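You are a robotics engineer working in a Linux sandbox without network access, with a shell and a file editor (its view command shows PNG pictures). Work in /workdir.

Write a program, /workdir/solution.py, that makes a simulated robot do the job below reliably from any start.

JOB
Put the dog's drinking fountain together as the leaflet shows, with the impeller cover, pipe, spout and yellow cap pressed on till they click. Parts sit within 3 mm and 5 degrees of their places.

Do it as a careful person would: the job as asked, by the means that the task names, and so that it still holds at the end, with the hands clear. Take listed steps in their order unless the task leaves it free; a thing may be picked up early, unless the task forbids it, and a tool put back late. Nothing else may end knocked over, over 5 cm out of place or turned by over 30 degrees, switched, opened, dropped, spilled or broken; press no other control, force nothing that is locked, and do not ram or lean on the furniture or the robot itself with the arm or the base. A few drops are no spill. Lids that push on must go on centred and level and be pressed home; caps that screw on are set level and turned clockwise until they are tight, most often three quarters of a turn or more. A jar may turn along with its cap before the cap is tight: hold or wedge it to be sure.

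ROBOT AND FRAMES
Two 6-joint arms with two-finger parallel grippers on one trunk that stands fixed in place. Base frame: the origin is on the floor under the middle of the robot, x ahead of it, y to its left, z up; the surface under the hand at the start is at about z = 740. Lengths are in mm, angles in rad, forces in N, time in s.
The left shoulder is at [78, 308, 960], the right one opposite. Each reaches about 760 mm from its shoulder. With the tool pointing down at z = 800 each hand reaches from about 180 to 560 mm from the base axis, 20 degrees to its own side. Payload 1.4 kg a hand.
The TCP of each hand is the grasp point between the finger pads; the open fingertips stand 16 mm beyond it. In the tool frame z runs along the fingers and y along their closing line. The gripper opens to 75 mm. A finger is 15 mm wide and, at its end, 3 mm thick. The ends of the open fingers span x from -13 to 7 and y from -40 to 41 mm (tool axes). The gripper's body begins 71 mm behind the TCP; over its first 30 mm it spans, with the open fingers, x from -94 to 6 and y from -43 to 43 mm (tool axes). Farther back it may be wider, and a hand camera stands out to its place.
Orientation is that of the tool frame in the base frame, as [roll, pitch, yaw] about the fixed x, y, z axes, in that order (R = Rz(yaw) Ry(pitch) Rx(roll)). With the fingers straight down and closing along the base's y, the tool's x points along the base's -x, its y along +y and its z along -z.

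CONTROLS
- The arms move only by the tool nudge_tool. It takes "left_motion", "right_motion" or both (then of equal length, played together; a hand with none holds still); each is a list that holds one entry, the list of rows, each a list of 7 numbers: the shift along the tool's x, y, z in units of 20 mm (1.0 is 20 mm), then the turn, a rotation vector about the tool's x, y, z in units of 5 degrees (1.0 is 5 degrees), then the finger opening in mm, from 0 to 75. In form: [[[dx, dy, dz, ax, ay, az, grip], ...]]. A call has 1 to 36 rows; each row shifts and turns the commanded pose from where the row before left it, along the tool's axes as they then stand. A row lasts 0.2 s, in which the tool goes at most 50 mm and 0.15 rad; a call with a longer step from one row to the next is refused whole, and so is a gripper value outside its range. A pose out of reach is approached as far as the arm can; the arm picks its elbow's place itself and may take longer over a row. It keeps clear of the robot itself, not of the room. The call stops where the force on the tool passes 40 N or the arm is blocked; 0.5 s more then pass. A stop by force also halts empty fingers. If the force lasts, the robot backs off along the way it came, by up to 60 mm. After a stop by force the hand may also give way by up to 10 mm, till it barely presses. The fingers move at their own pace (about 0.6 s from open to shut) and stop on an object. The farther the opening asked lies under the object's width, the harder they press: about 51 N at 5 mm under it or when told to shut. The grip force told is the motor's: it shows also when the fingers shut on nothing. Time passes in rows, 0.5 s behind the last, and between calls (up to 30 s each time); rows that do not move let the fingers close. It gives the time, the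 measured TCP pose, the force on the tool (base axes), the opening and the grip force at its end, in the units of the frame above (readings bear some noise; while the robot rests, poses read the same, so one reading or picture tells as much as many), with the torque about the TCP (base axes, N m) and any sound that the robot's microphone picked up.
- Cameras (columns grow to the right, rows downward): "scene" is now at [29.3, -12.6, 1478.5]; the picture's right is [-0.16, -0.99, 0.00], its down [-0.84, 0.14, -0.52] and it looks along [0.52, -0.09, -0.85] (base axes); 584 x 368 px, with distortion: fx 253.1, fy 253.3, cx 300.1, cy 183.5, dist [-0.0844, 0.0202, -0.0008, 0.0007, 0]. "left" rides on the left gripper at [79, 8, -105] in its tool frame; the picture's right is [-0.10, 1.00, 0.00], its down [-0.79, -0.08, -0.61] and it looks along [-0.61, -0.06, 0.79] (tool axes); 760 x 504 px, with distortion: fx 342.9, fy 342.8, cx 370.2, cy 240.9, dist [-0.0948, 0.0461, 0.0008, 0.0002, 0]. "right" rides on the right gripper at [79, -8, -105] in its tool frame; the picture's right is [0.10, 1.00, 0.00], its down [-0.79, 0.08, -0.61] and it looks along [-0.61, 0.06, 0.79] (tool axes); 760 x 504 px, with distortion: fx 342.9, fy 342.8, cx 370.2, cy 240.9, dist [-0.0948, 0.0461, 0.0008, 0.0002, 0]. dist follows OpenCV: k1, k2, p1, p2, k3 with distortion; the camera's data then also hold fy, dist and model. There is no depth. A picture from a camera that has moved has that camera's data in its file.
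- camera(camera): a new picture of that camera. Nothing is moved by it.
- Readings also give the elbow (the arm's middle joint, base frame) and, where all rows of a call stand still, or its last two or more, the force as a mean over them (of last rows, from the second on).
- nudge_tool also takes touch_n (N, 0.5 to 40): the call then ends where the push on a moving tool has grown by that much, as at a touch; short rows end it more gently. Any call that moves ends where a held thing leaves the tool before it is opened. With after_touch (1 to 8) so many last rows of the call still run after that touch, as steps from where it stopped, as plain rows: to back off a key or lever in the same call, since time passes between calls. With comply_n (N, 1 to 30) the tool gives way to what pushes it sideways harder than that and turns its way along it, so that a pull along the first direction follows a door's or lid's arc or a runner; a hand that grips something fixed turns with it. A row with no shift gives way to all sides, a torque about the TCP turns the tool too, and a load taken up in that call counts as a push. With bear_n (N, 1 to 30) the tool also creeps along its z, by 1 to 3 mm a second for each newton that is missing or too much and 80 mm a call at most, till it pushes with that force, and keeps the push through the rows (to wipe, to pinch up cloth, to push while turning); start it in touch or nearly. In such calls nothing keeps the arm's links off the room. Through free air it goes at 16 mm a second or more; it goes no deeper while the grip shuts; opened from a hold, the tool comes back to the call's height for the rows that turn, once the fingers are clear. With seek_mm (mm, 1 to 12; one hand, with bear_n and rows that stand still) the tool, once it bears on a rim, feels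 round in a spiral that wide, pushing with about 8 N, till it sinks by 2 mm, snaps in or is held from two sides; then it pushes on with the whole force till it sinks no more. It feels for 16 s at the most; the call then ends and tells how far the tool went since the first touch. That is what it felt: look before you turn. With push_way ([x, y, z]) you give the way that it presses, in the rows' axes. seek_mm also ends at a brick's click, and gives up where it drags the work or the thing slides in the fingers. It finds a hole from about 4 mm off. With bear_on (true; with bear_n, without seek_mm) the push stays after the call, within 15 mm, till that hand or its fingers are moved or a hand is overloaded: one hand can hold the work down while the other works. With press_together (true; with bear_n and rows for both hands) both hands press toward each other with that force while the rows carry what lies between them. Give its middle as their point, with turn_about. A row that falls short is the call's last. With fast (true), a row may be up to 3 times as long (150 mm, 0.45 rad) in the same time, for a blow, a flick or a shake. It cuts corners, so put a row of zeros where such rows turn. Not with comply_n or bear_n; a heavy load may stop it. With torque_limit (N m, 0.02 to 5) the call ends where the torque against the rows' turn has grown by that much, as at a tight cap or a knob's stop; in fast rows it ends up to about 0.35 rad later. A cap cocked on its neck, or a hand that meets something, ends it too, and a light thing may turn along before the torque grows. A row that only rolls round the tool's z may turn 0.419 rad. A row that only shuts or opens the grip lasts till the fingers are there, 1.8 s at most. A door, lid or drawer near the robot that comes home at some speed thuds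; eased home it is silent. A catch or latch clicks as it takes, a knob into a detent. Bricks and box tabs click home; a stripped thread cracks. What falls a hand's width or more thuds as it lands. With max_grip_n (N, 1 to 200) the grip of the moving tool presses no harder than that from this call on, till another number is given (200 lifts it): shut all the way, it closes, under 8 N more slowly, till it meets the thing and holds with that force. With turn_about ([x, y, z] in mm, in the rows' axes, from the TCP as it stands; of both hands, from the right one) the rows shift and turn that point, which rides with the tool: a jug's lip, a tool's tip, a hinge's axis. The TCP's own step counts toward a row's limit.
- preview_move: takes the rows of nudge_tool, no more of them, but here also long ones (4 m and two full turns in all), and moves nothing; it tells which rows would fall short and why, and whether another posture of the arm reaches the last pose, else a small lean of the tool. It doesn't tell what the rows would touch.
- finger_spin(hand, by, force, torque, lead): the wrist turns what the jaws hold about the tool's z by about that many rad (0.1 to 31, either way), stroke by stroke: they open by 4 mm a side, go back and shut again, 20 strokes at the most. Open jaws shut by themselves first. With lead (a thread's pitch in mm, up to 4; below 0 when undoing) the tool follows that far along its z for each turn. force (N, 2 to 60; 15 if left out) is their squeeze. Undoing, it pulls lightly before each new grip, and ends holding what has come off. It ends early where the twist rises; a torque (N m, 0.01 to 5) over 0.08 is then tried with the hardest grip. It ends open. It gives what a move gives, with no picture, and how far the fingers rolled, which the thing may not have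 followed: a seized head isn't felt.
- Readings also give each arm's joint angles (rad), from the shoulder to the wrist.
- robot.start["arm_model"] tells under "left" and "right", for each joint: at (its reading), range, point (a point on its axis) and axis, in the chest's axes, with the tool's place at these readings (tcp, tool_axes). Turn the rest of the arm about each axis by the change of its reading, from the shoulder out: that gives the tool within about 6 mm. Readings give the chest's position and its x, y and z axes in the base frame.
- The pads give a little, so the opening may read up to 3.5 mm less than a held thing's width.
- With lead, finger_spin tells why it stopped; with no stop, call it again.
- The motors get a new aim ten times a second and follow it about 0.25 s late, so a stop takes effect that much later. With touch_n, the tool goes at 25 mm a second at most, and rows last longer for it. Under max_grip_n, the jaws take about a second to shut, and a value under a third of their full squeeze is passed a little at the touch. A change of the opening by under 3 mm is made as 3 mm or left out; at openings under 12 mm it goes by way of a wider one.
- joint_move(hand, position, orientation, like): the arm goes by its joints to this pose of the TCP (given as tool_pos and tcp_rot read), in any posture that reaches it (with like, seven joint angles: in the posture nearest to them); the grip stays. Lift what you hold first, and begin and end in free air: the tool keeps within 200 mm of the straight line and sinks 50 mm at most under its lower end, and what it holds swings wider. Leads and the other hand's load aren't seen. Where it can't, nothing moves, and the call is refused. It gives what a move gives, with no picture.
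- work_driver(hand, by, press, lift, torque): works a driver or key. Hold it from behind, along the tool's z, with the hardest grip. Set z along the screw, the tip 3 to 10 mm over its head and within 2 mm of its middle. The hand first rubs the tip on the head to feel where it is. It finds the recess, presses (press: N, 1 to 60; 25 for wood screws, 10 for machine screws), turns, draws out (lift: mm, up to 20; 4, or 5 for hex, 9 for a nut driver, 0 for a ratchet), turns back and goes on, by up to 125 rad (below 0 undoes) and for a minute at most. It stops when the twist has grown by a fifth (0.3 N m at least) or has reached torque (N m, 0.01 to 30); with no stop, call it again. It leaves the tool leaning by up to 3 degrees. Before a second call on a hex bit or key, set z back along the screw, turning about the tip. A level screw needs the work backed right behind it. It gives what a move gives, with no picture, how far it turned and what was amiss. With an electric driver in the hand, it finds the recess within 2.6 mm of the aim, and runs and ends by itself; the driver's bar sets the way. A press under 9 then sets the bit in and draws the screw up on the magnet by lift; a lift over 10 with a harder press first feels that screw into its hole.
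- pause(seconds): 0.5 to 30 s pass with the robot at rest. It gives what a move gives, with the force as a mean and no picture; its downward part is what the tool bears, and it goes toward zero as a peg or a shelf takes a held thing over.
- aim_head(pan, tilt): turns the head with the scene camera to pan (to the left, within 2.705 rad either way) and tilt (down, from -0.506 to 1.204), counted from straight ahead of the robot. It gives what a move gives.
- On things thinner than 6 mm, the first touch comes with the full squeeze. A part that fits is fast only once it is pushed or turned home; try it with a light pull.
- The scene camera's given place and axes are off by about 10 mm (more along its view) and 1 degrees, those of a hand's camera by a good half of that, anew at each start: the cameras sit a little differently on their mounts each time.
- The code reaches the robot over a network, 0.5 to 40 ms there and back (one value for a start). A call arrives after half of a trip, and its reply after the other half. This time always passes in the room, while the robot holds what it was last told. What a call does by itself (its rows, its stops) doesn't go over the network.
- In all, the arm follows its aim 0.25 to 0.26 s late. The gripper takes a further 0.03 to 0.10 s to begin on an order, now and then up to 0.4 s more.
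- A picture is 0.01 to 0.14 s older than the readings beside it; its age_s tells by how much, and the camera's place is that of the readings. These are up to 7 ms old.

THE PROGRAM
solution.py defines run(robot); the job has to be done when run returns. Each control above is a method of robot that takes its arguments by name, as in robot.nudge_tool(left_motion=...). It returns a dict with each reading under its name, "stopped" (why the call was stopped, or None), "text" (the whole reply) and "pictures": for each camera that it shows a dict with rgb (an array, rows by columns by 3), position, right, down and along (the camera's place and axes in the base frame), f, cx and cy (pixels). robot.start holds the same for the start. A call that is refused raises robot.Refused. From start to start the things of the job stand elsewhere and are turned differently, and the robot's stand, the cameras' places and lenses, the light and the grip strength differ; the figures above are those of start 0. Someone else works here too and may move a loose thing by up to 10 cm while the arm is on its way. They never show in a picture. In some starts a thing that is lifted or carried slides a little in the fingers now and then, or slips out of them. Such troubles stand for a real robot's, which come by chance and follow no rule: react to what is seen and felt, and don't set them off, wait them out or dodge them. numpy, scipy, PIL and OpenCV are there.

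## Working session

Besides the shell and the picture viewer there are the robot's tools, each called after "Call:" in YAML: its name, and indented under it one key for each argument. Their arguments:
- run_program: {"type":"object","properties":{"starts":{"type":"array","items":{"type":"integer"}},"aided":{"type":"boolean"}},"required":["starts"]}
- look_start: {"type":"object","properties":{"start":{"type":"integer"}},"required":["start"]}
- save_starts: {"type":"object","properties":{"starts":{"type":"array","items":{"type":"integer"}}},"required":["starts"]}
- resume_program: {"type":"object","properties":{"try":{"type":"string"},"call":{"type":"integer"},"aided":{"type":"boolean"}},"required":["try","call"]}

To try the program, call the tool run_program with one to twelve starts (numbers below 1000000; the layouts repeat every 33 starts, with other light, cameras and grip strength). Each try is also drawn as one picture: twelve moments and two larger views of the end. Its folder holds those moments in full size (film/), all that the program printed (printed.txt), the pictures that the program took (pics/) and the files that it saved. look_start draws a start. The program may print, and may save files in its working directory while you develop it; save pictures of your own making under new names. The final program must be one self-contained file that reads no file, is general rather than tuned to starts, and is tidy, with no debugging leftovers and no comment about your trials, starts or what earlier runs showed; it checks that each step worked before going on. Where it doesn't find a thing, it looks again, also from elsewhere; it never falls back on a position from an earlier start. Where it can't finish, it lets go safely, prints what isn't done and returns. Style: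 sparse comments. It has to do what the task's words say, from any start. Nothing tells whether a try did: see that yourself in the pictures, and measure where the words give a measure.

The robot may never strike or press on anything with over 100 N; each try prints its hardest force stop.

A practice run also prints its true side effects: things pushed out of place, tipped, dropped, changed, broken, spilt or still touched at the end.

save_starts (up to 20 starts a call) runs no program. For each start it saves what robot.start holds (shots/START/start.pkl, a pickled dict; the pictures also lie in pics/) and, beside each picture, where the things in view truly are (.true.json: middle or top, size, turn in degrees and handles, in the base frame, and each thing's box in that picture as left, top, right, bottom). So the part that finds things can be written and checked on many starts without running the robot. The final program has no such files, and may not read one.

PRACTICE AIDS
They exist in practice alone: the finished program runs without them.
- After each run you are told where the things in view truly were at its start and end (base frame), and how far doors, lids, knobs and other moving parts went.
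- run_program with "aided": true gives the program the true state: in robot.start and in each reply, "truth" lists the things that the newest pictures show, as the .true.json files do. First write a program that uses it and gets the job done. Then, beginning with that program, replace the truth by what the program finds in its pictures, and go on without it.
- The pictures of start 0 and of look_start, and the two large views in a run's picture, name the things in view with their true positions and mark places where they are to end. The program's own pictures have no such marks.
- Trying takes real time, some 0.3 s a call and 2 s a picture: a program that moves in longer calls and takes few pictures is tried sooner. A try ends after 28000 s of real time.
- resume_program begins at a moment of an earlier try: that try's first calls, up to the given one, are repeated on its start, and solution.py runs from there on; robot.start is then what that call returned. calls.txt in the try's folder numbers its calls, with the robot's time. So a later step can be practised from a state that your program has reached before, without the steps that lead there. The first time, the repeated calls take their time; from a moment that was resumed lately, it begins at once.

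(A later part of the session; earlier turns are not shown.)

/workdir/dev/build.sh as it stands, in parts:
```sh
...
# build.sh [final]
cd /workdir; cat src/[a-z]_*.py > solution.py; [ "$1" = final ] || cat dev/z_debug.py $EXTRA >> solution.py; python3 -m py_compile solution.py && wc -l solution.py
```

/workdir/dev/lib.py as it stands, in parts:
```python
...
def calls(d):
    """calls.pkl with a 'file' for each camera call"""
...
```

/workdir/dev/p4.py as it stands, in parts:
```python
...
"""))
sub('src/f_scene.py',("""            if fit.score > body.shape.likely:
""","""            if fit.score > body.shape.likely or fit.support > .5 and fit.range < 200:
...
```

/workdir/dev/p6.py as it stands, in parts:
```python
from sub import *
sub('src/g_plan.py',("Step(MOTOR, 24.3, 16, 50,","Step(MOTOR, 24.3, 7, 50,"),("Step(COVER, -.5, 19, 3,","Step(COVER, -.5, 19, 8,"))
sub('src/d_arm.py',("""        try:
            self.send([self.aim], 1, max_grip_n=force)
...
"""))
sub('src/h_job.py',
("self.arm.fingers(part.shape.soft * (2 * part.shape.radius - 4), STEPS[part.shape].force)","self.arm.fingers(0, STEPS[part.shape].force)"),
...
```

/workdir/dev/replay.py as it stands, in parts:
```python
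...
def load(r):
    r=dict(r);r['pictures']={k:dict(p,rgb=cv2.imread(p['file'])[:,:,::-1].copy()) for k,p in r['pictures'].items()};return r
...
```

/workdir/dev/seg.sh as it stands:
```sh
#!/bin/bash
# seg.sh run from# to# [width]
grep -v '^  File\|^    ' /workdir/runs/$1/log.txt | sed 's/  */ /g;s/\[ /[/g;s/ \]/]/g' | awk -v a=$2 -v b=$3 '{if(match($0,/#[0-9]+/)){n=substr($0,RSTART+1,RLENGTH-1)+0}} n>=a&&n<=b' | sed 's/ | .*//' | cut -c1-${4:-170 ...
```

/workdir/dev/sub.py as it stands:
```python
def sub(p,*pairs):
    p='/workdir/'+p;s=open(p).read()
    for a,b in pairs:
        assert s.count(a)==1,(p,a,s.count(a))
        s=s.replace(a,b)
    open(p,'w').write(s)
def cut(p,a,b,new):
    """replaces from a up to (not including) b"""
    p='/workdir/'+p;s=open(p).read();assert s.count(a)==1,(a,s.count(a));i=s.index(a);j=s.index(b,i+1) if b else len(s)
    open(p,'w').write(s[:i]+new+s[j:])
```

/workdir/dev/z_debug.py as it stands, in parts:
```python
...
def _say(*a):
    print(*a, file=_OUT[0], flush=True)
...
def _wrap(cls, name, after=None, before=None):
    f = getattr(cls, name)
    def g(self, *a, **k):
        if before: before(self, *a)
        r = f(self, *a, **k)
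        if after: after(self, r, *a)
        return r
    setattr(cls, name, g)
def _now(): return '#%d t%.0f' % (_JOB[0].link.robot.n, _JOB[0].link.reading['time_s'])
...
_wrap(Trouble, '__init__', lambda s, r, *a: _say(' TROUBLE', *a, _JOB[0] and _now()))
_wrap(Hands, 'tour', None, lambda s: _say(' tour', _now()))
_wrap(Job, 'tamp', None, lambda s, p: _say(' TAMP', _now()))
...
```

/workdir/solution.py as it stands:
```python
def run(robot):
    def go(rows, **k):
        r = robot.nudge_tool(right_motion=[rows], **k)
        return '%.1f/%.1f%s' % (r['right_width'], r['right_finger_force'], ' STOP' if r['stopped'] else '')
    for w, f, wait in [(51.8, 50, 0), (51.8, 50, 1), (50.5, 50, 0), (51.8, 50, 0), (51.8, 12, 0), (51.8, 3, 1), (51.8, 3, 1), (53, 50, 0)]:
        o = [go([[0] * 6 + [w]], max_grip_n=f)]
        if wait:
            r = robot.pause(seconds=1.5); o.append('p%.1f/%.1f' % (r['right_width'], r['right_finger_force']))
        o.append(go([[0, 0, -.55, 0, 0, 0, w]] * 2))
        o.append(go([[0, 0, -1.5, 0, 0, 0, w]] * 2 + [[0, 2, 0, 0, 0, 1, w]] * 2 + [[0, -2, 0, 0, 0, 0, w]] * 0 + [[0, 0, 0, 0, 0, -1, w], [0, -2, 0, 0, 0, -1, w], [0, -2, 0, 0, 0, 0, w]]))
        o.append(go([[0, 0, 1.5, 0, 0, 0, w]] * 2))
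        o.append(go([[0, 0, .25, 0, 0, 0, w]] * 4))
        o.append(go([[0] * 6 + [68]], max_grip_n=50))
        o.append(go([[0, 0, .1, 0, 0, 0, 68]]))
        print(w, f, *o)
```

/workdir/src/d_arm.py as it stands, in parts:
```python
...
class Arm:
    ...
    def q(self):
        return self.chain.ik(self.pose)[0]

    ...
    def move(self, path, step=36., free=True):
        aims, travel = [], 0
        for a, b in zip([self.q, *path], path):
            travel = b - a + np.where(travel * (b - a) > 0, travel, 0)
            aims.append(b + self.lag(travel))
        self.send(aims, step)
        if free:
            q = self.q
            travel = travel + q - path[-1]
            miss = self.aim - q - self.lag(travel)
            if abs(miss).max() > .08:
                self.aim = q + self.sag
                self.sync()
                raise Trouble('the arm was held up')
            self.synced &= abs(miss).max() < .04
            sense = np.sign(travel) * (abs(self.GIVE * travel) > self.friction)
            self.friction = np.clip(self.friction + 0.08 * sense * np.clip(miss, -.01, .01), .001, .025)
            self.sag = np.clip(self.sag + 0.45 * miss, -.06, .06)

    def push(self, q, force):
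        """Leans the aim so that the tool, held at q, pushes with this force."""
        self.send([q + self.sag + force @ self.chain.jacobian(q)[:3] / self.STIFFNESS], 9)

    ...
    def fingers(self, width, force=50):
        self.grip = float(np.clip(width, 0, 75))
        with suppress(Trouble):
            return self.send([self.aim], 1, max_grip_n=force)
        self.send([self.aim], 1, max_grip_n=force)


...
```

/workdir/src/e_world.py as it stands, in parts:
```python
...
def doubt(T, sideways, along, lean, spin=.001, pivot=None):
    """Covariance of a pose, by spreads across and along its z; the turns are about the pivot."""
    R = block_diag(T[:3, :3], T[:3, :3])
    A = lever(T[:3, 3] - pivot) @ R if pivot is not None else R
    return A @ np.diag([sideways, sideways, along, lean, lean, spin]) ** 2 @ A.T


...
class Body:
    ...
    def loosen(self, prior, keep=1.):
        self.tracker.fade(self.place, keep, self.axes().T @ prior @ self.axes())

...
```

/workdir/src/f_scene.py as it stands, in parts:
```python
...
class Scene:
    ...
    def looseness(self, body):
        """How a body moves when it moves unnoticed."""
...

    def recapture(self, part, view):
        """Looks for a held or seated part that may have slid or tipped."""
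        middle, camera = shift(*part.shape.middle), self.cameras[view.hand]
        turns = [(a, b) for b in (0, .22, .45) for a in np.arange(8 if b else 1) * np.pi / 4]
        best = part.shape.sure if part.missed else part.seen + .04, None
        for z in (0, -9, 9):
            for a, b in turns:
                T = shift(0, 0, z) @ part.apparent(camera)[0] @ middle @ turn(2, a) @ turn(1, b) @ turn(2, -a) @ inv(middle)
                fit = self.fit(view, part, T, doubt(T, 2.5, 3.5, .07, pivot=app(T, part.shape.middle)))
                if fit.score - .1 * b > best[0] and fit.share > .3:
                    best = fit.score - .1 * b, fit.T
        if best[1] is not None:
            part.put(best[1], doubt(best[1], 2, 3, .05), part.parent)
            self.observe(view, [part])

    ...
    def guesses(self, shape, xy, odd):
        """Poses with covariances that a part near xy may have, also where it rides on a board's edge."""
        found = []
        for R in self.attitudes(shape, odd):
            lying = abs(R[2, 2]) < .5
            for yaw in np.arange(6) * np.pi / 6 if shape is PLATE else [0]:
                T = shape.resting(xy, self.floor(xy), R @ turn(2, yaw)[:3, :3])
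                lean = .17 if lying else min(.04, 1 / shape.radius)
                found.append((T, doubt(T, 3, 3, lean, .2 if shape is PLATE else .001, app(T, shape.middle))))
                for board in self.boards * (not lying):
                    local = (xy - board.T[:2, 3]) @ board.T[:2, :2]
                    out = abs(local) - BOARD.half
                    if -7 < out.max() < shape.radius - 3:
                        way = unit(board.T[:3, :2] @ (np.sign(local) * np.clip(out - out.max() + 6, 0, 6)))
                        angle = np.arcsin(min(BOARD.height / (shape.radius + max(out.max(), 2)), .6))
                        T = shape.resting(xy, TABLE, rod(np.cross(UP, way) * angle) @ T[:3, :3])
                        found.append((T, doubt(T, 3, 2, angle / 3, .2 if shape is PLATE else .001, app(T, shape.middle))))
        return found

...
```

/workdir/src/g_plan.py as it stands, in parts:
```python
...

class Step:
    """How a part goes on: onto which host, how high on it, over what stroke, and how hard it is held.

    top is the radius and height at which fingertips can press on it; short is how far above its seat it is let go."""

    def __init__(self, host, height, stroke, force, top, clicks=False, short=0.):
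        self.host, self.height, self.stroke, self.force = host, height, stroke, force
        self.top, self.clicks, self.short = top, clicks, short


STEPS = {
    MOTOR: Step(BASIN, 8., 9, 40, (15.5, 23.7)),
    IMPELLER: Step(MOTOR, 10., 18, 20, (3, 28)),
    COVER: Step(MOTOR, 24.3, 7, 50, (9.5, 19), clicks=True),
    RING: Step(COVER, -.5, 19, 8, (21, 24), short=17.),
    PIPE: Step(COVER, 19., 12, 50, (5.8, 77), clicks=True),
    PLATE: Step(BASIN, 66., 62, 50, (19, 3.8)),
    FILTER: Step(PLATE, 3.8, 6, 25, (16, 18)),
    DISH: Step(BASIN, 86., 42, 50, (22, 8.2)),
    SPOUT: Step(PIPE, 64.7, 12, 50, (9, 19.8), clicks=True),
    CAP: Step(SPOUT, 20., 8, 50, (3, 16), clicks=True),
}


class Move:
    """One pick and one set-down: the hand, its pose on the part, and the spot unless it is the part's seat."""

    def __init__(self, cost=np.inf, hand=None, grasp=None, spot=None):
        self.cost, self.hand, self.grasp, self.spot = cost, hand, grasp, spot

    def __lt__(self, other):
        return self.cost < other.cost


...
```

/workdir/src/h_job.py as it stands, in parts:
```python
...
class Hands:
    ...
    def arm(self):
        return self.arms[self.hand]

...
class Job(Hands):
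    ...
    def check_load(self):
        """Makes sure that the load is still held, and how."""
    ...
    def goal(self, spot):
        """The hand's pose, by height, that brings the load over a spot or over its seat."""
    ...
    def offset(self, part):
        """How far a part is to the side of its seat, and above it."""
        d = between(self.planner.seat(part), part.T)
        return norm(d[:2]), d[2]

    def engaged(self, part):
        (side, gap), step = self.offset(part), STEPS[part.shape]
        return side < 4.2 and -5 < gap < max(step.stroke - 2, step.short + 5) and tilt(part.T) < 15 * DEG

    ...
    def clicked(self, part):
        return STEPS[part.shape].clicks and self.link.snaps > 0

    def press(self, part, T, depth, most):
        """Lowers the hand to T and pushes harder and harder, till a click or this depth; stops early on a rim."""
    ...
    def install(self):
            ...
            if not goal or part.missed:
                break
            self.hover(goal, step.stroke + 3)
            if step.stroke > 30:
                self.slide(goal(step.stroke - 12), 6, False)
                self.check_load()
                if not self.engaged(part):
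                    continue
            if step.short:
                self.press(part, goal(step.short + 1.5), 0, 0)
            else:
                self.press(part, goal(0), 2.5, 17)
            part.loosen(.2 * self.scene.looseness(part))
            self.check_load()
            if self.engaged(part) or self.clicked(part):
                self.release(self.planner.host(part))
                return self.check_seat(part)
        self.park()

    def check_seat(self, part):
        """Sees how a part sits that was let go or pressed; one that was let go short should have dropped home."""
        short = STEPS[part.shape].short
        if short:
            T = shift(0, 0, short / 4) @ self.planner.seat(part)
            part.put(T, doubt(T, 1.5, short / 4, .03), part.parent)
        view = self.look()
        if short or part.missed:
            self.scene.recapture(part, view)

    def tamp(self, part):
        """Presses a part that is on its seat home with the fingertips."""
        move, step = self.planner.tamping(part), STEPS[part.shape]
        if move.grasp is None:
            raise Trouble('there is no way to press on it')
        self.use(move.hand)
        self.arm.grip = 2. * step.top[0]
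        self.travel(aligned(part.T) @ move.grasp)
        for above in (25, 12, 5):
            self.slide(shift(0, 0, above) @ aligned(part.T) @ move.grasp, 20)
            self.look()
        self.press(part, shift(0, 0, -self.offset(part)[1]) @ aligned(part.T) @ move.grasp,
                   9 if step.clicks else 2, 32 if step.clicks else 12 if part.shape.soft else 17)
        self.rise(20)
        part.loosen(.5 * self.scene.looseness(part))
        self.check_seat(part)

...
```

View /workdir/out/a.png

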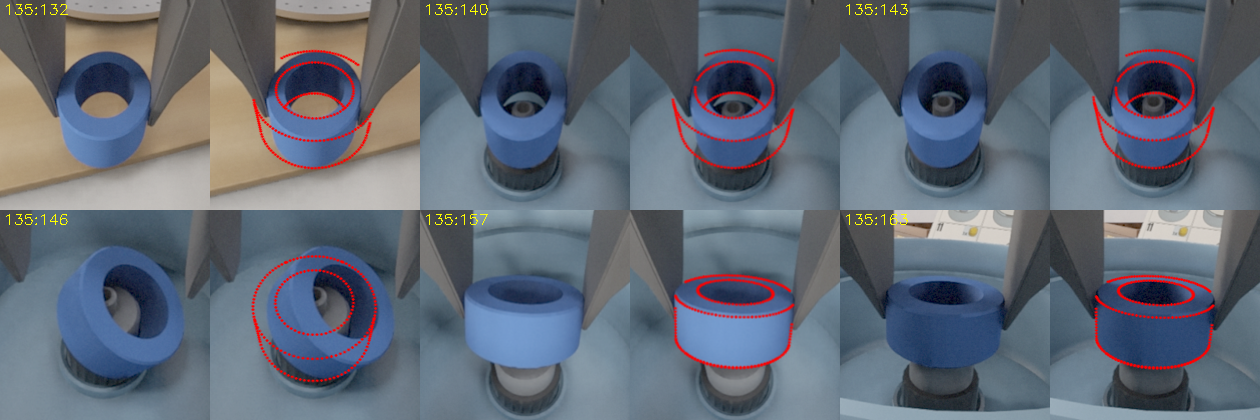

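```bash
cd /workdir && cat > dev/p7.py <<'E'
from sub import *
cut('src/g_plan.py','class Step:','class Move:','''class Step:
    """How a part goes on: onto which host, how high on it, over what stroke, and how hard it is held and pushed.

    top is the radius and height at which fingertips can press on it; short is how far above its seat it is let go."""

    def __init__(self, host, height, stroke, force, push, top, clicks=False, short=0.):
        self.host, self.height, self.stroke, self.force, self.push = host, height, stroke, force, push
        self.top, self.clicks, self.short = top, clicks, short


STEPS = {
    MOTOR: Step(BASIN, 8., 9, 40, 17, (15.5, 23.7)),
    IMPELLER: Step(MOTOR, 10., 18, 20, 12, (3, 28)),
    COVER: Step(MOTOR, 24.3, 7, 50, 17, (9.5, 19), clicks=True),
    RING: Step(COVER, -.5, 19, 8, 0, (21, 24), short=17.),
    PIPE: Step(COVER, 19., 12, 50, 17, (5.8, 77), clicks=True),
    PLATE: Step(BASIN, 66., 62, 50, 7, (19, 3.8)),
    FILTER: Step(PLATE, 3.8, 6, 25, 12, (16, 18)),
    DISH: Step(BASIN, 86., 42, 50, 7, (22, 8.2)),
    SPOUT: Step(PIPE, 64.7, 12, 50, 17, (9, 19.8), clicks=True),
    CAP: Step(SPOUT, 20., 8, 50, 17, (3, 16), clicks=True),
}


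''')
sub('src/d_arm.py',("""            if abs(miss).max() > .08:
""","""            self.learn_stops(q, miss)
            if abs(miss).max() > .08:
"""),
("""    def push(self, q, force):
""","""    def learn_stops(self, q, miss):
        \"\"\"A joint that stays behind near the end of its range has met its stop there.\"\"\"
        stuck = (miss[:, None] * [-1, 1] > .045) & (abs(q[:, None] - self.chain.limits) < .2)
        self.chain.limits = np.where(stuck, q[:, None], self.chain.limits)

    def push(self, q, force):
"""))
sub('src/f_scene.py',("for z in (0, -9, 9):","for z in (0, -9, 9, *falls):"),("def recapture(self, part, view):","def recapture(self, part, view, *falls):"),
("doubt(T, 3, 3, lean,","doubt(T, 3, 1.5, lean,") )
sub('src/f_scene.py',("""                lean = .17 if lying else min(.04, 1 / shape.radius)
                found.append((T, doubt(T, 3, 1.5, lean,""","""                along, lean = (3, .17) if lying else (1.5, min(.04, 1 / shape.radius))
                found.append((T, doubt(T, 3, along, lean,"""))
sub('src/h_job.py',("""            if step.short:
                self.press(part, goal(step.short + 1.5), 0, 0)
            else:
                self.press(part, goal(0), 2.5, 17)
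            part.loosen(.2 * self.scene.looseness(part))
            self.check_load()
            if self.engaged(part) or self.clicked(part):
""","""            if part.shape.soft:
                self.arm.fingers(2 * part.shape.radius - 4, step.force)
            self.press(part, goal(step.short), 2.5, step.push)
            if not step.short:
                part.loosen(.2 * self.scene.looseness(part))
                self.check_load()
            if step.short or self.engaged(part) or self.clicked(part):
"""),
("""        if short or part.missed:
            self.scene.recapture(part, view)
""","""        if short or part.missed:
            self.scene.recapture(part, view, -self.offset(part)[1])
"""),
("""                   9 if step.clicks else 2, 32 if step.clicks else 12 if part.shape.soft else 17)
""","""                   *((9, 32) if step.clicks else (3, max(step.push, 12))))
"""))
sub('dev/z_debug.py',("_wrap(Hands, 'tour',","_wrap(Arm, 'learn_stops', lambda s, r, q, m: abs(m).max() > .045 and _say(' STOPS', _now(), 100 * m, 100 * s.chain.limits[3]))\n_wrap(Hands, 'tour',"))
E
cd dev && python3 p7.py && cd .. && dev/build.sh && cat dev/t23.py && (time OMP_NUM_THREADS=1 python3 dev/t23.py 2>&1 | tail -30 | cut -c1-220)
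```

```text
1983 solution.py
from lib import *
for d in sys.argv[1:]:
    t0=time.time();s,sc,shots=scene_of(d);sc.balance(shots);sc.find_basin(shots);sc.find_boards(shots)
    f0=sc.find;res={}
    def f(part,*a):
        r=f0(part,*a);res[part]=part.seen;return r
    sc.find=f;sc.survey(shots,sc.parts,130);tb=truebodies(s);out=[]
    for p in sc.parts:
        c=[b for b in tb if b.shape is p.shape]
        if p.local is None: out.append('%s NONE %.2f'%(p.shape.name[-5:],res[p]));continue
        if not c: out.append('%s ?%.2f t%d'%(p.shape.name[-5:],res[p],tilt(p.T)/DEG));continue
        b=min(c,key=lambda b:norm(b.T[:3,3]+b.shape.middle-p.centre));e=norm(b.T[:3,3]+b.shape.middle-p.centre);et=tilt(p.T)/DEG-b.tilt
        out.append('%s %.2f'%(p.shape.name[-5:],res[p])+(' !e%d t%d/%d'%(e,tilt(p.T)/DEG,b.tilt) if e>5 or abs(et)>6 else ''))
    print(d[5:],'%.0fs'%(time.time()-t0),'|'.join(out),flush=True)
real	0m0.423s
user	0m0.395s
sys	0m0.032s
```

```bash
cd /workdir && nproc && ls -d runs/011_* | OMP_NUM_THREADS=1 xargs -n2 -P6 python3 dev/t23.py 2>&1 | cut -c1-230; dev/seg.sh 021_start148 150 166 150
```

```text
2
011_start40 106s motor 0.56|eller 0.55|cover 0.50| ring 0.82|pipe 0.60|plate 0.68|ilter 0.66|ilter 0.53 !e5 t28/26|dish 0.69|spout 0.77|w cap 0.72
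011_start35 108s motor 0.51|eller 0.42|cover 0.52| ring 0.77|pipe 0.56|plate 0.65|ilter 0.69|ilter 0.62|dish 0.54|spout 0.64|w cap 0.69
011_start54 115s motor 0.48|eller 0.54|cover 0.56| ring 0.73|pipe 0.62|plate 0.66 !e5 t0/0|ilter 0.69|ilter 0.60 !e5 t21/21|dish 0.49|spout 0.64|w cap 0.64
011_start47 170s motor 0.59|eller 0.55|cover 0.60| ring 0.85|pipe 0.35 !e287 t81/0|plate 0.65|ilter 0.75|ilter 0.61|dish 0.65|spout 0.73|w cap 0.69
011_start49 171s motor 0.60|eller 0.30 !e295 t97/0|cover 0.61| ring 0.85|pipe 0.59|plate 0.69|ilter 0.70|ilter 0.64|dish 0.60|spout 0.67|w cap 0.71
011_start42 183s motor 0.58|eller 0.39 !e380 t2/78|cover 0.56| ring 0.86|pipe 0.54|plate 0.69|ilter 0.70|ilter 0.62|dish 0.52|spout 0.72|w cap 0.80
011_start37 102s motor 0.54|eller 0.56|cover 0.59| ring 0.85|pipe 0.52|plate 0.48|ilter 0.67|ilter 0.68 !e5 t0/0|dish 0.64|spout 0.72|w cap 0.76
011_start41 111s motor 0.58|eller 0.43 !e2 t7/0|cover 0.50| ring 0.74|pipe 0.57|plate 0.65|ilter 0.66|ilter 0.64|dish 0.56|spout 0.65|w cap 0.59 !e2 t4/180
011_start48 81s motor 0.49|eller 0.57|cover 0.54| ring 0.73|pipe 0.50 !e5 t0/0|plate 0.63 !e6 t0/0|ilter 0.65 !e6 t1/0|ilter 0.61 !e7 t21/21|dish 0.47|spout 0.62|w cap 0.69
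011_start52 82s motor 0.60|eller 0.58|cover 0.62| ring 0.85|pipe 0.68|plate 0.61|ilter 0.68|ilter 0.63|dish 0.61|spout 0.72|w cap 0.52
011_start65 139s motor 0.58|eller 0.64|cover 0.63| ring 0.85|pipe 0.40 !e323 t105/0|plate 0.60|ilter 0.73|ilter 0.67|dish 0.54|spout 0.75|w cap 0.76
011_start44 72s motor 0.61|eller 0.52|cover 0.54| ring 0.79|pipe 0.56|plate 0.64|ilter 0.73|ilter 0.69|dish 0.64|spout 0.76|w cap 0.76
 look #150 t180 w55.4 ring [357.6 -30.5 807.2] t0.3 s0.79 true[3.4 3.5 -0.2] t1 seat[0.9 0.1 23.6] relerr[-1.9 1.9 -11.6]
 look #152 t181 w55.4 ring [358.8 -29.8 806.2] t0.4 s0.79 true[2.2 1.8 -0.2] t1 seat[1.9 -0.7 22.6] relerr[-3.8 1.7 -10.6]
 slid #153 t182 F[3.9 -4.7 1.3] w55.4 off[0.6 -2.5 17.9] tilt0.3 miss [0.6 -2.4 0.9]
 relax #154 t183 F[2.1 -3.1 -1.6] w55.4 off[0.6 -4.5 19.4] tilt0.5
 look #155 t183 w55.4 ring [357.9 -33.5 802.5] t0.5 s0.79 true[3.1 3.5 -0.5] t1 seat[1.3 -2.5 18.9] relerr[-2.2 3.5 -6.9]
 release #155 t183
 look #158 t185 w63.4 ring [357.2 -30. 787.8] t0.0 s0.79 MISS1 true[5.8 1. 0.2] t28 seat[0. 0. 4.2] relerr[-1. 1.1 -4.3]
 recapture ring [361. -31.8 788.7] t28.0 s0.87 true[2. 2.8 -0.7] t28
 plan left cost 0.7 lean 35 seat
 look #160 t188 w67.6 ring [361.8 -30.7 788.3] t28.1 s0.89 true[1.2 1.7 -0.3] t28
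 settle ring [361.8 -30.7 788.3] t28.1 s0.89 true[1.2 1.7 -0.3] t28
 plan left cost 0.7 lean 35 seat
 look #162 t190 w67.6 ring [361.7 -30.8 788.3] t28.0 s0.84 true[1.3 1.8 -0.3] t28
 look #164 t191 w67.6 ring [359.9 -33. 788.3] t27.9 s0.70 true[3.1 4. -0.3] t28
 look #166 t192 w67.6 ring [360. -32.9 788.1] t27.9 s0.69 true[3. 3.9 -0.1] t28
```

```bash
cd /workdir && python3 - <<'E'
import pickle
L=pickle.load(open('/workdir/runs/021_start148/calls.pkl','rb'))
for n in range(126,200):
    r=L[n][2]
    if L[n][0]=='camera':
        th=r.get('truth');th=th.get('things',[]) if isinstance(th,dict) else th
        print(n,[(t['name'][-5:],t['centre'],t['tilt']) for t in th if t['name'] in('pump motor','impeller cover','foam ring')],[(b[0][-5:],b[4]) for b in r['_state']['bodies'] if b[4]])
E
```

```text
128 [('motor', [359.0, -27.0, 762.0], 0), (' ring', [356.0, -25.0, 793.0], 23), ('cover', [359.0, -27.0, 788.0], 0)] [(' ring', 1)]
131 [('motor', [359.0, -27.0, 762.0], 0), (' ring', [356.0, -25.0, 793.0], 23), ('cover', [359.0, -27.0, 788.0], 0)] []
133 [('motor', [359.0, -27.0, 762.0], 0), (' ring', [356.0, -25.0, 793.0], 23), ('cover', [359.0, -27.0, 788.0], 0)] []
135 [('motor', [359.0, -27.0, 762.0], 0), (' ring', [356.0, -25.0, 793.0], 23), ('cover', [359.0, -27.0, 788.0], 0)] []
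137 [('motor', [359.0, -27.0, 762.0], 0), (' ring', [356.0, -25.0, 793.0], 23), ('cover', [359.0, -27.0, 788.0], 0)] []
140 [('motor', [357.0, -25.0, 781.0], 2), (' ring', [355.0, -23.0, 812.0], 23), ('cover', [358.0, -25.0, 807.0], 2)] []
142 [('motor', [353.0, -25.0, 848.0], 25), (' ring', [360.0, -31.0, 878.0], 1), ('cover', [361.0, -33.0, 871.0], 26)] [('cover', 1)]
144 [('motor', [352.0, -19.0, 784.0], 27), (' ring', [360.0, -26.0, 814.0], 0), ('cover', [361.0, -27.0, 807.0], 27)] [('cover', 1)]
146 [('motor', [352.0, -19.0, 778.0], 28), (' ring', [360.0, -26.0, 808.0], 0), ('cover', [361.0, -27.0, 800.0], 28)] [('cover', 1)]
148 [('motor', [352.0, -19.0, 772.0], 28), (' ring', [360.0, -26.0, 802.0], 0), ('cover', [361.0, -27.0, 795.0], 28)] [('cover', 1)]
150 [('motor', [353.0, -21.0, 776.0], 27), (' ring', [361.0, -27.0, 807.0], 1), ('cover', [362.0, -29.0, 799.0], 27)] [('cover', 1)]
152 [('motor', [354.0, -21.0, 775.0], 28), (' ring', [361.0, -28.0, 806.0], 1), ('cover', [363.0, -29.0, 798.0], 28)] [('cover', 1)]
155 [('motor', [353.0, -23.0, 771.0], 27), (' ring', [361.0, -30.0, 802.0], 1), ('cover', [362.0, -31.0, 794.0], 27)] [('cover', 1)]
158 [('motor', [354.0, -23.0, 769.0], 28), (' ring', [363.0, -29.0, 788.0], 28), ('cover', [364.0, -30.0, 792.0], 28)] [('cover', 2), (' ring', 1)]
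160 [('motor', [354.0, -23.0, 769.0], 28), (' ring', [363.0, -29.0, 788.0], 28), ('cover', [364.0, -30.0, 792.0], 28)] [('cover', 2)]
162 [('motor', [354.0, -23.0, 769.0], 28), (' ring', [363.0, -29.0, 788.0], 28), ('cover', [364.0, -30.0, 792.0], 28)] [('cover', 2)]
164 [('motor', [354.0, -23.0, 769.0], 28), (' ring', [363.0, -29.0, 788.0], 28), ('cover', [364.0, -30.0, 792.0], 28)] [('cover', 2)]
166 [('motor', [354.0, -23.0, 769.0], 28), (' ring', [363.0, -29.0, 788.0], 28), ('cover', [364.0, -30.0, 792.0], 28)] [('cover', 2)]
169 [('motor', [359.0, -26.0, 762.0], 0), (' ring', [363.0, -31.0, 814.0], 27), ('cover', [359.0, -26.0, 788.0], 0)] []
171 [('motor', [359.0, -26.0, 762.0], 0), (' ring', [359.0, -26.0, 886.0], 0), ('cover', [359.0, -26.0, 788.0], 0)] []
173 [('motor', [359.0, -26.0, 762.0], 0), (' ring', [358.0, -28.0, 819.0], 0), ('cover', [359.0, -26.0, 788.0], 0)] []
175 [('motor', [359.0, -26.0, 762.0], 0), (' ring', [359.0, -28.0, 811.0], 0), ('cover', [359.0, -26.0, 788.0], 0)] []
177 [('motor', [359.0, -26.0, 762.0], 0), (' ring', [359.0, -27.0, 806.0], 1), ('cover', [359.0, -26.0, 788.0], 0)] []
180 [('motor', [359.0, -26.0, 762.0], 0), (' ring', [360.0, -25.0, 800.0], 0), ('cover', [359.0, -26.0, 788.0], 0)] []
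183 [('motor', [359.0, -26.0, 762.0], 0), (' ring', [359.0, -27.0, 784.0], 0), ('cover', [359.0, -26.0, 788.0], 0)] []
185 [('motor', [359.0, -26.0, 762.0], 0), (' ring', [359.0, -27.0, 784.0], 0), ('cover', [359.0, -26.0, 788.0], 0)] []
187 [('motor', [359.0, -26.0, 762.0], 0), (' ring', [359.0, -27.0, 784.0], 0), ('cover', [359.0, -26.0, 788.0], 0)] []
189 [('motor', [359.0, -26.0, 762.0], 0), (' ring', [359.0, -27.0, 784.0], 0), ('cover', [359.0, -26.0, 788.0], 0)] []
192 [('motor', [359.0, -26.0, 762.0], 0), (' ring', [359.0, -27.0, 784.0], 0), ('cover', [359.0, -26.0, 788.0], 0)] []
194 [('motor', [359.0, -26.0, 762.0], 0), (' ring', [359.0, -27.0, 784.0], 0), ('cover', [359.0, -26.0, 788.0], 0)] []
196 [('motor', [359.0, -26.0, 762.0], 0), (' ring', [359.0, -27.0, 784.0], 0), ('cover', [359.0, -26.0, 788.0], 0)] []
198 [('motor', [359.0, -26.0, 762.0], 0), (' ring', [359.0, -27.0, 784.0], 0), ('cover', [359.0, -26.0, 788.0], 0)] []
```

```bash
cd /workdir && wc -l src/*.py && ls runs | tail -20 && cat dev/build.sh
```

```text
  154 src/a_geo.py
  275 src/b_shapes.py
  181 src/c_vision.py
  128 src/d_arm.py
  167 src/e_world.py
  335 src/f_scene.py
  227 src/g_plan.py
  421 src/h_job.py
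 1888 total
020_start103
020_start104
020_start106
020_start110
020_start113
020_start114
020_start2
021_start132
021_start135
021_start138
021_start144
021_start145
021_start147
021_start148
021_start150
021_start152
021_start153
021_start155
021_start156
022_start135
#!/bin/bash
# build.sh [final]
cd /workdir; cat src/[a-z]_*.py > solution.py; [ "$1" = final ] || cat dev/z_debug.py $EXTRA >> solution.py; python3 -m py_compile solution.py && wc -l solution.py
```

```bash
cd /workdir && cat src/h_job.py
```

```text
# ---------------------------------------------------------------- the job

class Hands:
    """Moving and looking with one hand at a time."""
    VIEWPOINTS = {'right': [(260, -160, 5), (400, -110, 5), (460, -400, 5), (270, -430, 5)],
                  'left': [(270, 130, 5), (400, 50, 12), (460, 230, 5), (270, 330, 5)]}
    TOURS = [(0, 0, 0), (45, -45, 0), (-20, 55, .35), (60, 30, -.35)]

    def __init__(self, robot):
        self.link = Link(robot)
        self.arms = {hand: Arm(self.link, hand) for hand in HANDS}
        self.scene = Scene(self.arms, robot.start['pictures'])
        self.planner = Planner(self.scene)
        self.hand, self.load, self.tours = None, None, 0

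    @property
    def arm(self):
        return self.arms[self.hand]

    @property
    def tool(self):
        return self.scene.tools[self.hand]

    def follow(self, path, step=40., free=True):
        try:
            self.arm.move(path, step, free)
        finally:
            self.tool.moved(self.arm.q)

    def slide(self, T, step=20., free=True):
        """Takes the hand straight to T."""
        d = between(self.tool.T, T)
        n = int(norm(d[:3]) / 20) + 1
        q, room = self.tool.joints(np.array([nudged(self.tool.T, d * (i + 1) / n) for i in range(n)]))
        if room[-1] < -.04:
            raise Trouble('it is out of reach')
        self.follow(list(q[room >= -.04]), step, free)

    def rise(self, by, step=14.):
        self.follow([self.planner.raised(self.hand, self.tool.T, self.tool.T[2, 3] + by * f) for f in (.5, 1)], step)

    def travel(self, T):
        """Takes the hand over everything to above T."""
        path = self.planner.route(self.hand, T, self.load)
        if not self.arm.synced:
            self.follow(path[:1])
            self.arm.sync()
        self.follow(path)

    def viewpoint(self, x, y, lean, heading=0.):
        away = np.array([x, y]) - self.arm.chain.base
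        return pointing([x, y, TABLE + 245], .6 * np.arctan2(away[1], away[0]) + heading, lean * DEG)

    def vantage(self, part):
        xy = part.centre[:2]
        return shift(0, 0, -95) @ self.viewpoint(*(xy + 60 * unit(self.arm.chain.base - xy)), 5)

    def withdraw(self):
        self.travel(self.viewpoint(250, np.sign(self.arm.chain.base[1]) * 420, 5))

    def use(self, hand):
        if self.hand not in (None, hand):
            self.withdraw()
        self.hand = hand

    def shoot(self):
        return Shot(self.hand, self.link.picture(self.hand), self.arm.q, self.arm.width)

    def look(self):
        view = self.scene.view(self.shoot())
        self.scene.observe(view)
        if self.scene.basin.missed:
            self.scene.follow_basin(view)
        return view

    def tour(self):
        """Pictures of the whole table, from other places each time."""
        shots, (dx, dy, heading) = [], self.TOURS[self.tours % len(self.TOURS)]
        self.tours += 1
        for hand, points in self.VIEWPOINTS.items():
            self.use(hand)
            self.arm.grip = 0.
            for x, y, lean in points:
                self.travel(self.viewpoint(x + dx, y + dy, lean, heading))
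                shots.append(self.shoot())
        return shots

    def catch_up(self):
        for hand, arm in self.arms.items():
            self.scene.tools[hand].moved(arm.q)

    def survey(self):
        scene = self.scene
        shots = [Shot(hand, self.link.robot.start['pictures'][hand], arm.q, arm.width) for hand, arm in self.arms.items()]
        for _ in self.TOURS:
            shots += self.tour()
            scene.balance(shots)
            if scene.find_basin(shots):
                break
        else:
            raise Trouble('the basin is not to be seen')
        scene.find_boards(shots)
        scene.find_leaflet(shots)
        doubtful = scene.survey(shots, scene.parts, 130)
        self.catch_up()
        if doubtful:
            scene.survey(shots + self.tour(), doubtful, 130)
            self.catch_up()

    def search(self, part):
        self.scene.survey(self.tour(), [part], 400)
        self.catch_up()
        if part.local is None:
            raise Trouble('it is not to be seen')


class Job(Hands):
    """Picks the parts up and puts them on, checking each."""

    def inspect(self, part):
        """Looks at a loose part from near by, and makes sure how it and its neighbours rest."""
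        view = self.look()
        if not self.scene.settle(part, view):
            part.local = None
            raise Trouble('it is not where it was')
        for other in self.scene.parts:
            if other.missed and other.local is not None and not other.parent and norm(other.centre - part.centre) < 200:
                self.scene.settle(other, view, other.shape.sure + .05)

    def approach(self, part):
        """Brings an open hand over a loose part; returns the move once a near look has borne it out."""
        move = self.planner.plan(part)
        for _ in range(5):
            before = part.T
            self.use(move.hand or self.planner.nearest(part))
            self.arm.grip = self.planner.opening(part.shape, 6)
            above = part.T @ move.grasp if move.hand and tilt(part.T) < 40 * DEG else self.vantage(part)
            self.travel(above)
            self.inspect(part)
            move = self.planner.plan(part)
            if norm(between(before, part.T)[:3]) < 12 and move.hand in (self.hand, None):
                break
        if move.hand != self.hand:
            raise Trouble('there is no way to take it')
        if norm(between(above, part.T @ move.grasp)[3:]) > .3 or tilt(part.T) > 40 * DEG:
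            self.travel(part.T @ move.grasp)
        return move

    def pick(self, part):
        """Takes a loose part up; returns the spot that it is to go to, or None for its seat."""
        move = self.approach(part)
        way = part.T[:3, 2] if tilt(part.T) < 40 * DEG else UP
        height = min(part.shape.height - part.shape.grip[1] + 8, 35) if way is not UP else part.shape.radius + 12
        above = shift(*way * height) @ part.T @ move.grasp
        part.tried[move.hand, round(move.grasp[2, 2], 2)] += 1
        self.slide(self.tool.truly(self.planner.raised(self.hand, above, above[2, 3])), 30)
        for _ in range(3):
            self.look()
            if part.missed:
                raise Trouble('it has moved')
            if norm(between(self.tool.T, part.T @ move.grasp)[:3]) < 1.5:
                break
            self.slide(part.T @ move.grasp, 12)
        if norm(between(self.tool.T, part.T @ move.grasp)[:3]) > 6:
            raise Trouble('the hand does not get to it')
        self.arm.fingers(0, STEPS[part.shape].force)
        self.tool.moved(self.arm.q)
        if not .55 < self.arm.width / (2 * part.shape.grip[0]) < 1.25:
            self.arm.fingers(self.planner.opening(part.shape, 6))
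            raise Trouble('the fingers missed it')
        self.take(part)
        self.rise(22, 12)
        self.check_load()
        return move.spot

    def take(self, part):
        """Notes the part as held: the pads have centred it and set its axis square to the closing line."""
        shape, T = part.shape, inv(self.tool.T) @ part.T
        band = UP * np.mean(shape.grip[1:])
        at = app(T, band)
        at[1] = 0
        T = aligned(T, unit(T[:3, 2] * [1, 0, 1]))
        T = self.tool.T @ shift(*at - app(T, band)) @ T
        A = lever(T[:3, 3] - app(T, band)) @ block_diag(*[self.tool.T[:3, :3]] * 2)
        prior = A @ np.diag([1, .5, 2, .02, .04, .01] if shape.soft else [.8, .3, .8, .01, .025, .01]) ** 2 @ A.T
        part.put(T, prior + doubt(T, 0, 0, 0, .04 * (shape is PLATE)), self.tool)
        self.load, part.carried = part, True

    def holds(self):
        return self.arm.width > self.load.shape.grip[0] * .5

    def check_load(self):
        """Makes sure that the load is still held, and how."""
        part = self.load
        if not self.holds():
            raise Trouble('it slipped from the fingers')
        view = self.look()
        if part.missed:
            part.loosen(4 * self.scene.looseness(part))
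            self.scene.observe(view, [part])
        if part.missed:
            self.scene.recapture(part, view)
        if part.missed and part.shape.soft:
            raise Trouble('it is not seen in the fingers')

    def release(self, parent):
        part, self.load = self.load, None
        part.put(part.T, doubt(part.T, 1.2, 1.5, .02, .02 * (part.shape is PLATE) + .001), parent)
        self.arm.fingers(self.planner.opening(part.shape, 4))
        self.tool.moved(self.arm.q)
        self.rise(part.shape.height - part.shape.grip[1] + 6)

    def goal(self, spot):
        """The hand's pose, by height, that brings the load over a spot or over its seat."""
        part = self.load
        grasp = self.planner.setting(self.hand, part, spot, inv(part.local))[1]
        if grasp is None:
            return None
        spin = grasp @ part.local

        def pose(height):
            return shift(0, 0, height) @ (self.planner.seat(part) if spot is None else spot) @ spin @ inv(part.local)
        return pose

    def park(self, spot=None):
        """Sets the load down on the table: on this spot if it can, else on another."""
        part = self.load
        goal = spot is not None and self.goal(spot) or self.goal(self.planner.refuge(self.hand, part))
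        if not goal:
            raise Trouble('there is no way to set it down')
        self.travel(goal(25))
        self.slide(goal(14), 25)
        self.check_load()
        self.slide(goal(-2), 6, False)
        self.arm.relax()
        self.release(None)
        self.rise(50, 30)
        self.inspect(part)

    def offset(self, part):
        """How far a part is to the side of its seat, and above it."""
        d = between(self.planner.seat(part), part.T)
        return norm(d[:2]), d[2]

    def engaged(self, part):
        (side, gap), step = self.offset(part), STEPS[part.shape]
        return side < 4.2 and -5 < gap < max(step.stroke - 2, step.short + 5) and tilt(part.T) < 15 * DEG

    def looks_home(self, part, tamps):
        side, gap = self.offset(part)
        highest = 2.5 + 1.2 * tamps - .7 * tilt(part.T) * part.shape.radius
        return not part.missed and side < 4 and -4.5 < gap < highest and tilt(part.T) < 4.5 * DEG

    def clicked(self, part):
        return STEPS[part.shape].clicks and self.link.snaps > 0

    def press(self, part, T, depth, most):
        """Lowers the hand to T and pushes harder and harder, till a click or this depth; stops early on a rim."""
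        step = STEPS[part.shape]
        with suppress(Trouble):
            self.slide(shift(0, 0, -1.5) @ T, 6, False)
            for force in range(7, most + 1, 5):
                *aside, left = self.tool.T[:3, 3] - T[:3, 3]
                on_rim = left > step.stroke - 2 and force > 12 or left > .6 * step.stroke and norm(aside) > 4.5
                if self.clicked(part) or left < -depth or on_rim:
                    break
                self.arm.push(self.tool.joints(T)[0], -force * UP)
                self.tool.moved(self.arm.q)
            self.arm.relax()
        self.tool.moved(self.arm.q)
        host = self.planner.host(part)
        host.loosen(.1 * self.scene.looseness(host))

    def hover(self, goal, height):
        """Comes down to this height over the seat, looking and correcting on the way."""
        for k, extra in enumerate((11, 5, 0, 0, 0)):
            self.slide(goal(height + extra), 10 if k else 25)
            self.check_load()
            if not extra and self.offset(self.load)[0] < .9:
                break

    def install(self):
        """Brings the load onto its seat and lets go of it there."""
        part, step = self.load, STEPS[self.load.shape]
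        goal = self.goal(None)
        if not goal:
            return self.park()
        if part.shape.radius > 50:
            self.travel(shift(0, 110 * np.sign(self.tool.T[1, 3] - goal(0)[1, 3]), 0) @ goal(step.stroke))
            self.check_load()
        self.travel(goal(step.stroke + 14))
        self.check_load()
        for _ in range(6):
            goal = self.goal(None)
            if not goal or part.missed:
                break
            self.hover(goal, step.stroke + 3)
            if step.stroke > 30:
                self.slide(goal(step.stroke - 12), 6, False)
                self.check_load()
                if not self.engaged(part):
                    continue
            if part.shape.soft:
                self.arm.fingers(2 * part.shape.radius - 4, step.force)
            self.press(part, goal(step.short), 2.5, step.push)
            if not step.short:
                part.loosen(.2 * self.scene.looseness(part))
                self.check_load()
            if step.short or self.engaged(part) or self.clicked(part):
                self.release(self.planner.host(part))
                return self.check_seat(part)
        self.park()

    def check_seat(self, part):
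        """Sees how a part sits that was let go or pressed; one that was let go short should have dropped home."""
        short = STEPS[part.shape].short
        if short:
            T = shift(0, 0, short / 4) @ self.planner.seat(part)
            part.put(T, doubt(T, 1.5, short / 4, .03), part.parent)
        view = self.look()
        if short or part.missed:
            self.scene.recapture(part, view, -self.offset(part)[1])

    def tamp(self, part):
        """Presses a part that is on its seat home with the fingertips."""
        move, step = self.planner.tamping(part), STEPS[part.shape]
        if move.grasp is None:
            raise Trouble('there is no way to press on it')
        self.use(move.hand)
        self.arm.grip = 2. * step.top[0]
        self.travel(aligned(part.T) @ move.grasp)
        for above in (25, 12, 5):
            self.slide(shift(0, 0, above) @ aligned(part.T) @ move.grasp, 20)
            self.look()
        self.press(part, shift(0, 0, -self.offset(part)[1]) @ aligned(part.T) @ move.grasp,
                   *((9, 32) if step.clicks else (3, max(step.push, 12))))
        self.rise(20)
        part.loosen(.5 * self.scene.looseness(part))
        self.check_seat(part)

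    def recover(self, part, reason):
        """Gets the hand clear after trouble, and looks for a part that has left it."""
        if self.load and (part.missed or 'left the tool' in reason):
            self.arm.fingers(0, STEPS[part.shape].force)
        self.link.call('pause', seconds=2.)
        self.tool.moved(self.arm.q)
        dropped = self.load and not self.holds()
        if dropped:
            self.load, xy = None, part.centre[:2]
            if self.offset(part)[0] < 10:
                T = frame(aligned(part.T)[:3, :3], self.planner.seat(part)[:3, 3] + 3 * UP)
                part.put(T, doubt(T, 2, 4, .04), self.planner.host(part))
            else:
                part.put(part.shape.resting(xy, self.scene.floor(xy)), doubt(part.T, 5, 3, .05))
            part.missed = 1
        self.rise(30)
        if not self.load:
            self.arm.grip = self.planner.opening(part.shape, 6)
        if part.local is not None and not part.parent:
            self.travel(self.vantage(part))
            self.inspect(part)
        elif part.seated:
            self.rise(10)
            self.scene.recapture(part, self.look())

    def assemble(self, part):
        """Goes on till the part is seen in its place, and has clicked if it should."""
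        reason, tamps, self.link.snaps = 'it does not go home', 0, 0
        for _ in range(14):
            try:
                if part.local is None:
                    self.search(part)
                if self.load or not part.seated:
                    spot, tamps = None if self.load else self.pick(part), 0
                    if spot is None and part.local[2, 2] < 0:
                        self.install()
                    else:
                        self.park(spot)
                elif self.engaged(part) and not part.missed and tamps < 1 + (tilt(part.T) < 4.5 * DEG):
                    tamps += 1
                    self.tamp(part)
                else:
                    part.put(part.T, self.scene.looseness(part))
            except Trouble as trouble:
                reason = str(trouble)
                with suppress(Trouble):
                    self.recover(part, reason)
            silent = tamps == 2 or not STEPS[part.shape].clicks
            if part.seated and (self.clicked(part) or silent and self.looks_home(part, tamps)):
                T = aligned(frame(part.T[:3, :3], self.planner.seat(part)[:3, 3]))
                return part.tie(T, doubt(T, .6, .4, .005, 1))
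        raise Trouble(f'{part.shape.name}: {reason}')

    def finish(self):
        """Lets go of whatever is still held and draws the hand back."""
        if self.load:
            with suppress(Trouble):
                self.park()
        if self.load:
            with suppress(Trouble):
                self.slide(shift(0, 0, self.scene.floor(self.load.centre[:2]) - self.load.T[2, 3]) @ self.tool.T, 6, False)
            self.release(None)
        self.withdraw()

    def run(self):
        left = list(self.scene.parts)
        try:
            self.survey()
            while left:
                self.assemble(left[0])
                left.pop(0)
        except Trouble as trouble:
            print(f'Stopped ({trouble}). Not put on:', ', '.join(part.shape.name for part in left))
        with suppress(Trouble):
            self.finish()


def run(robot):
    Job(robot).run()
```

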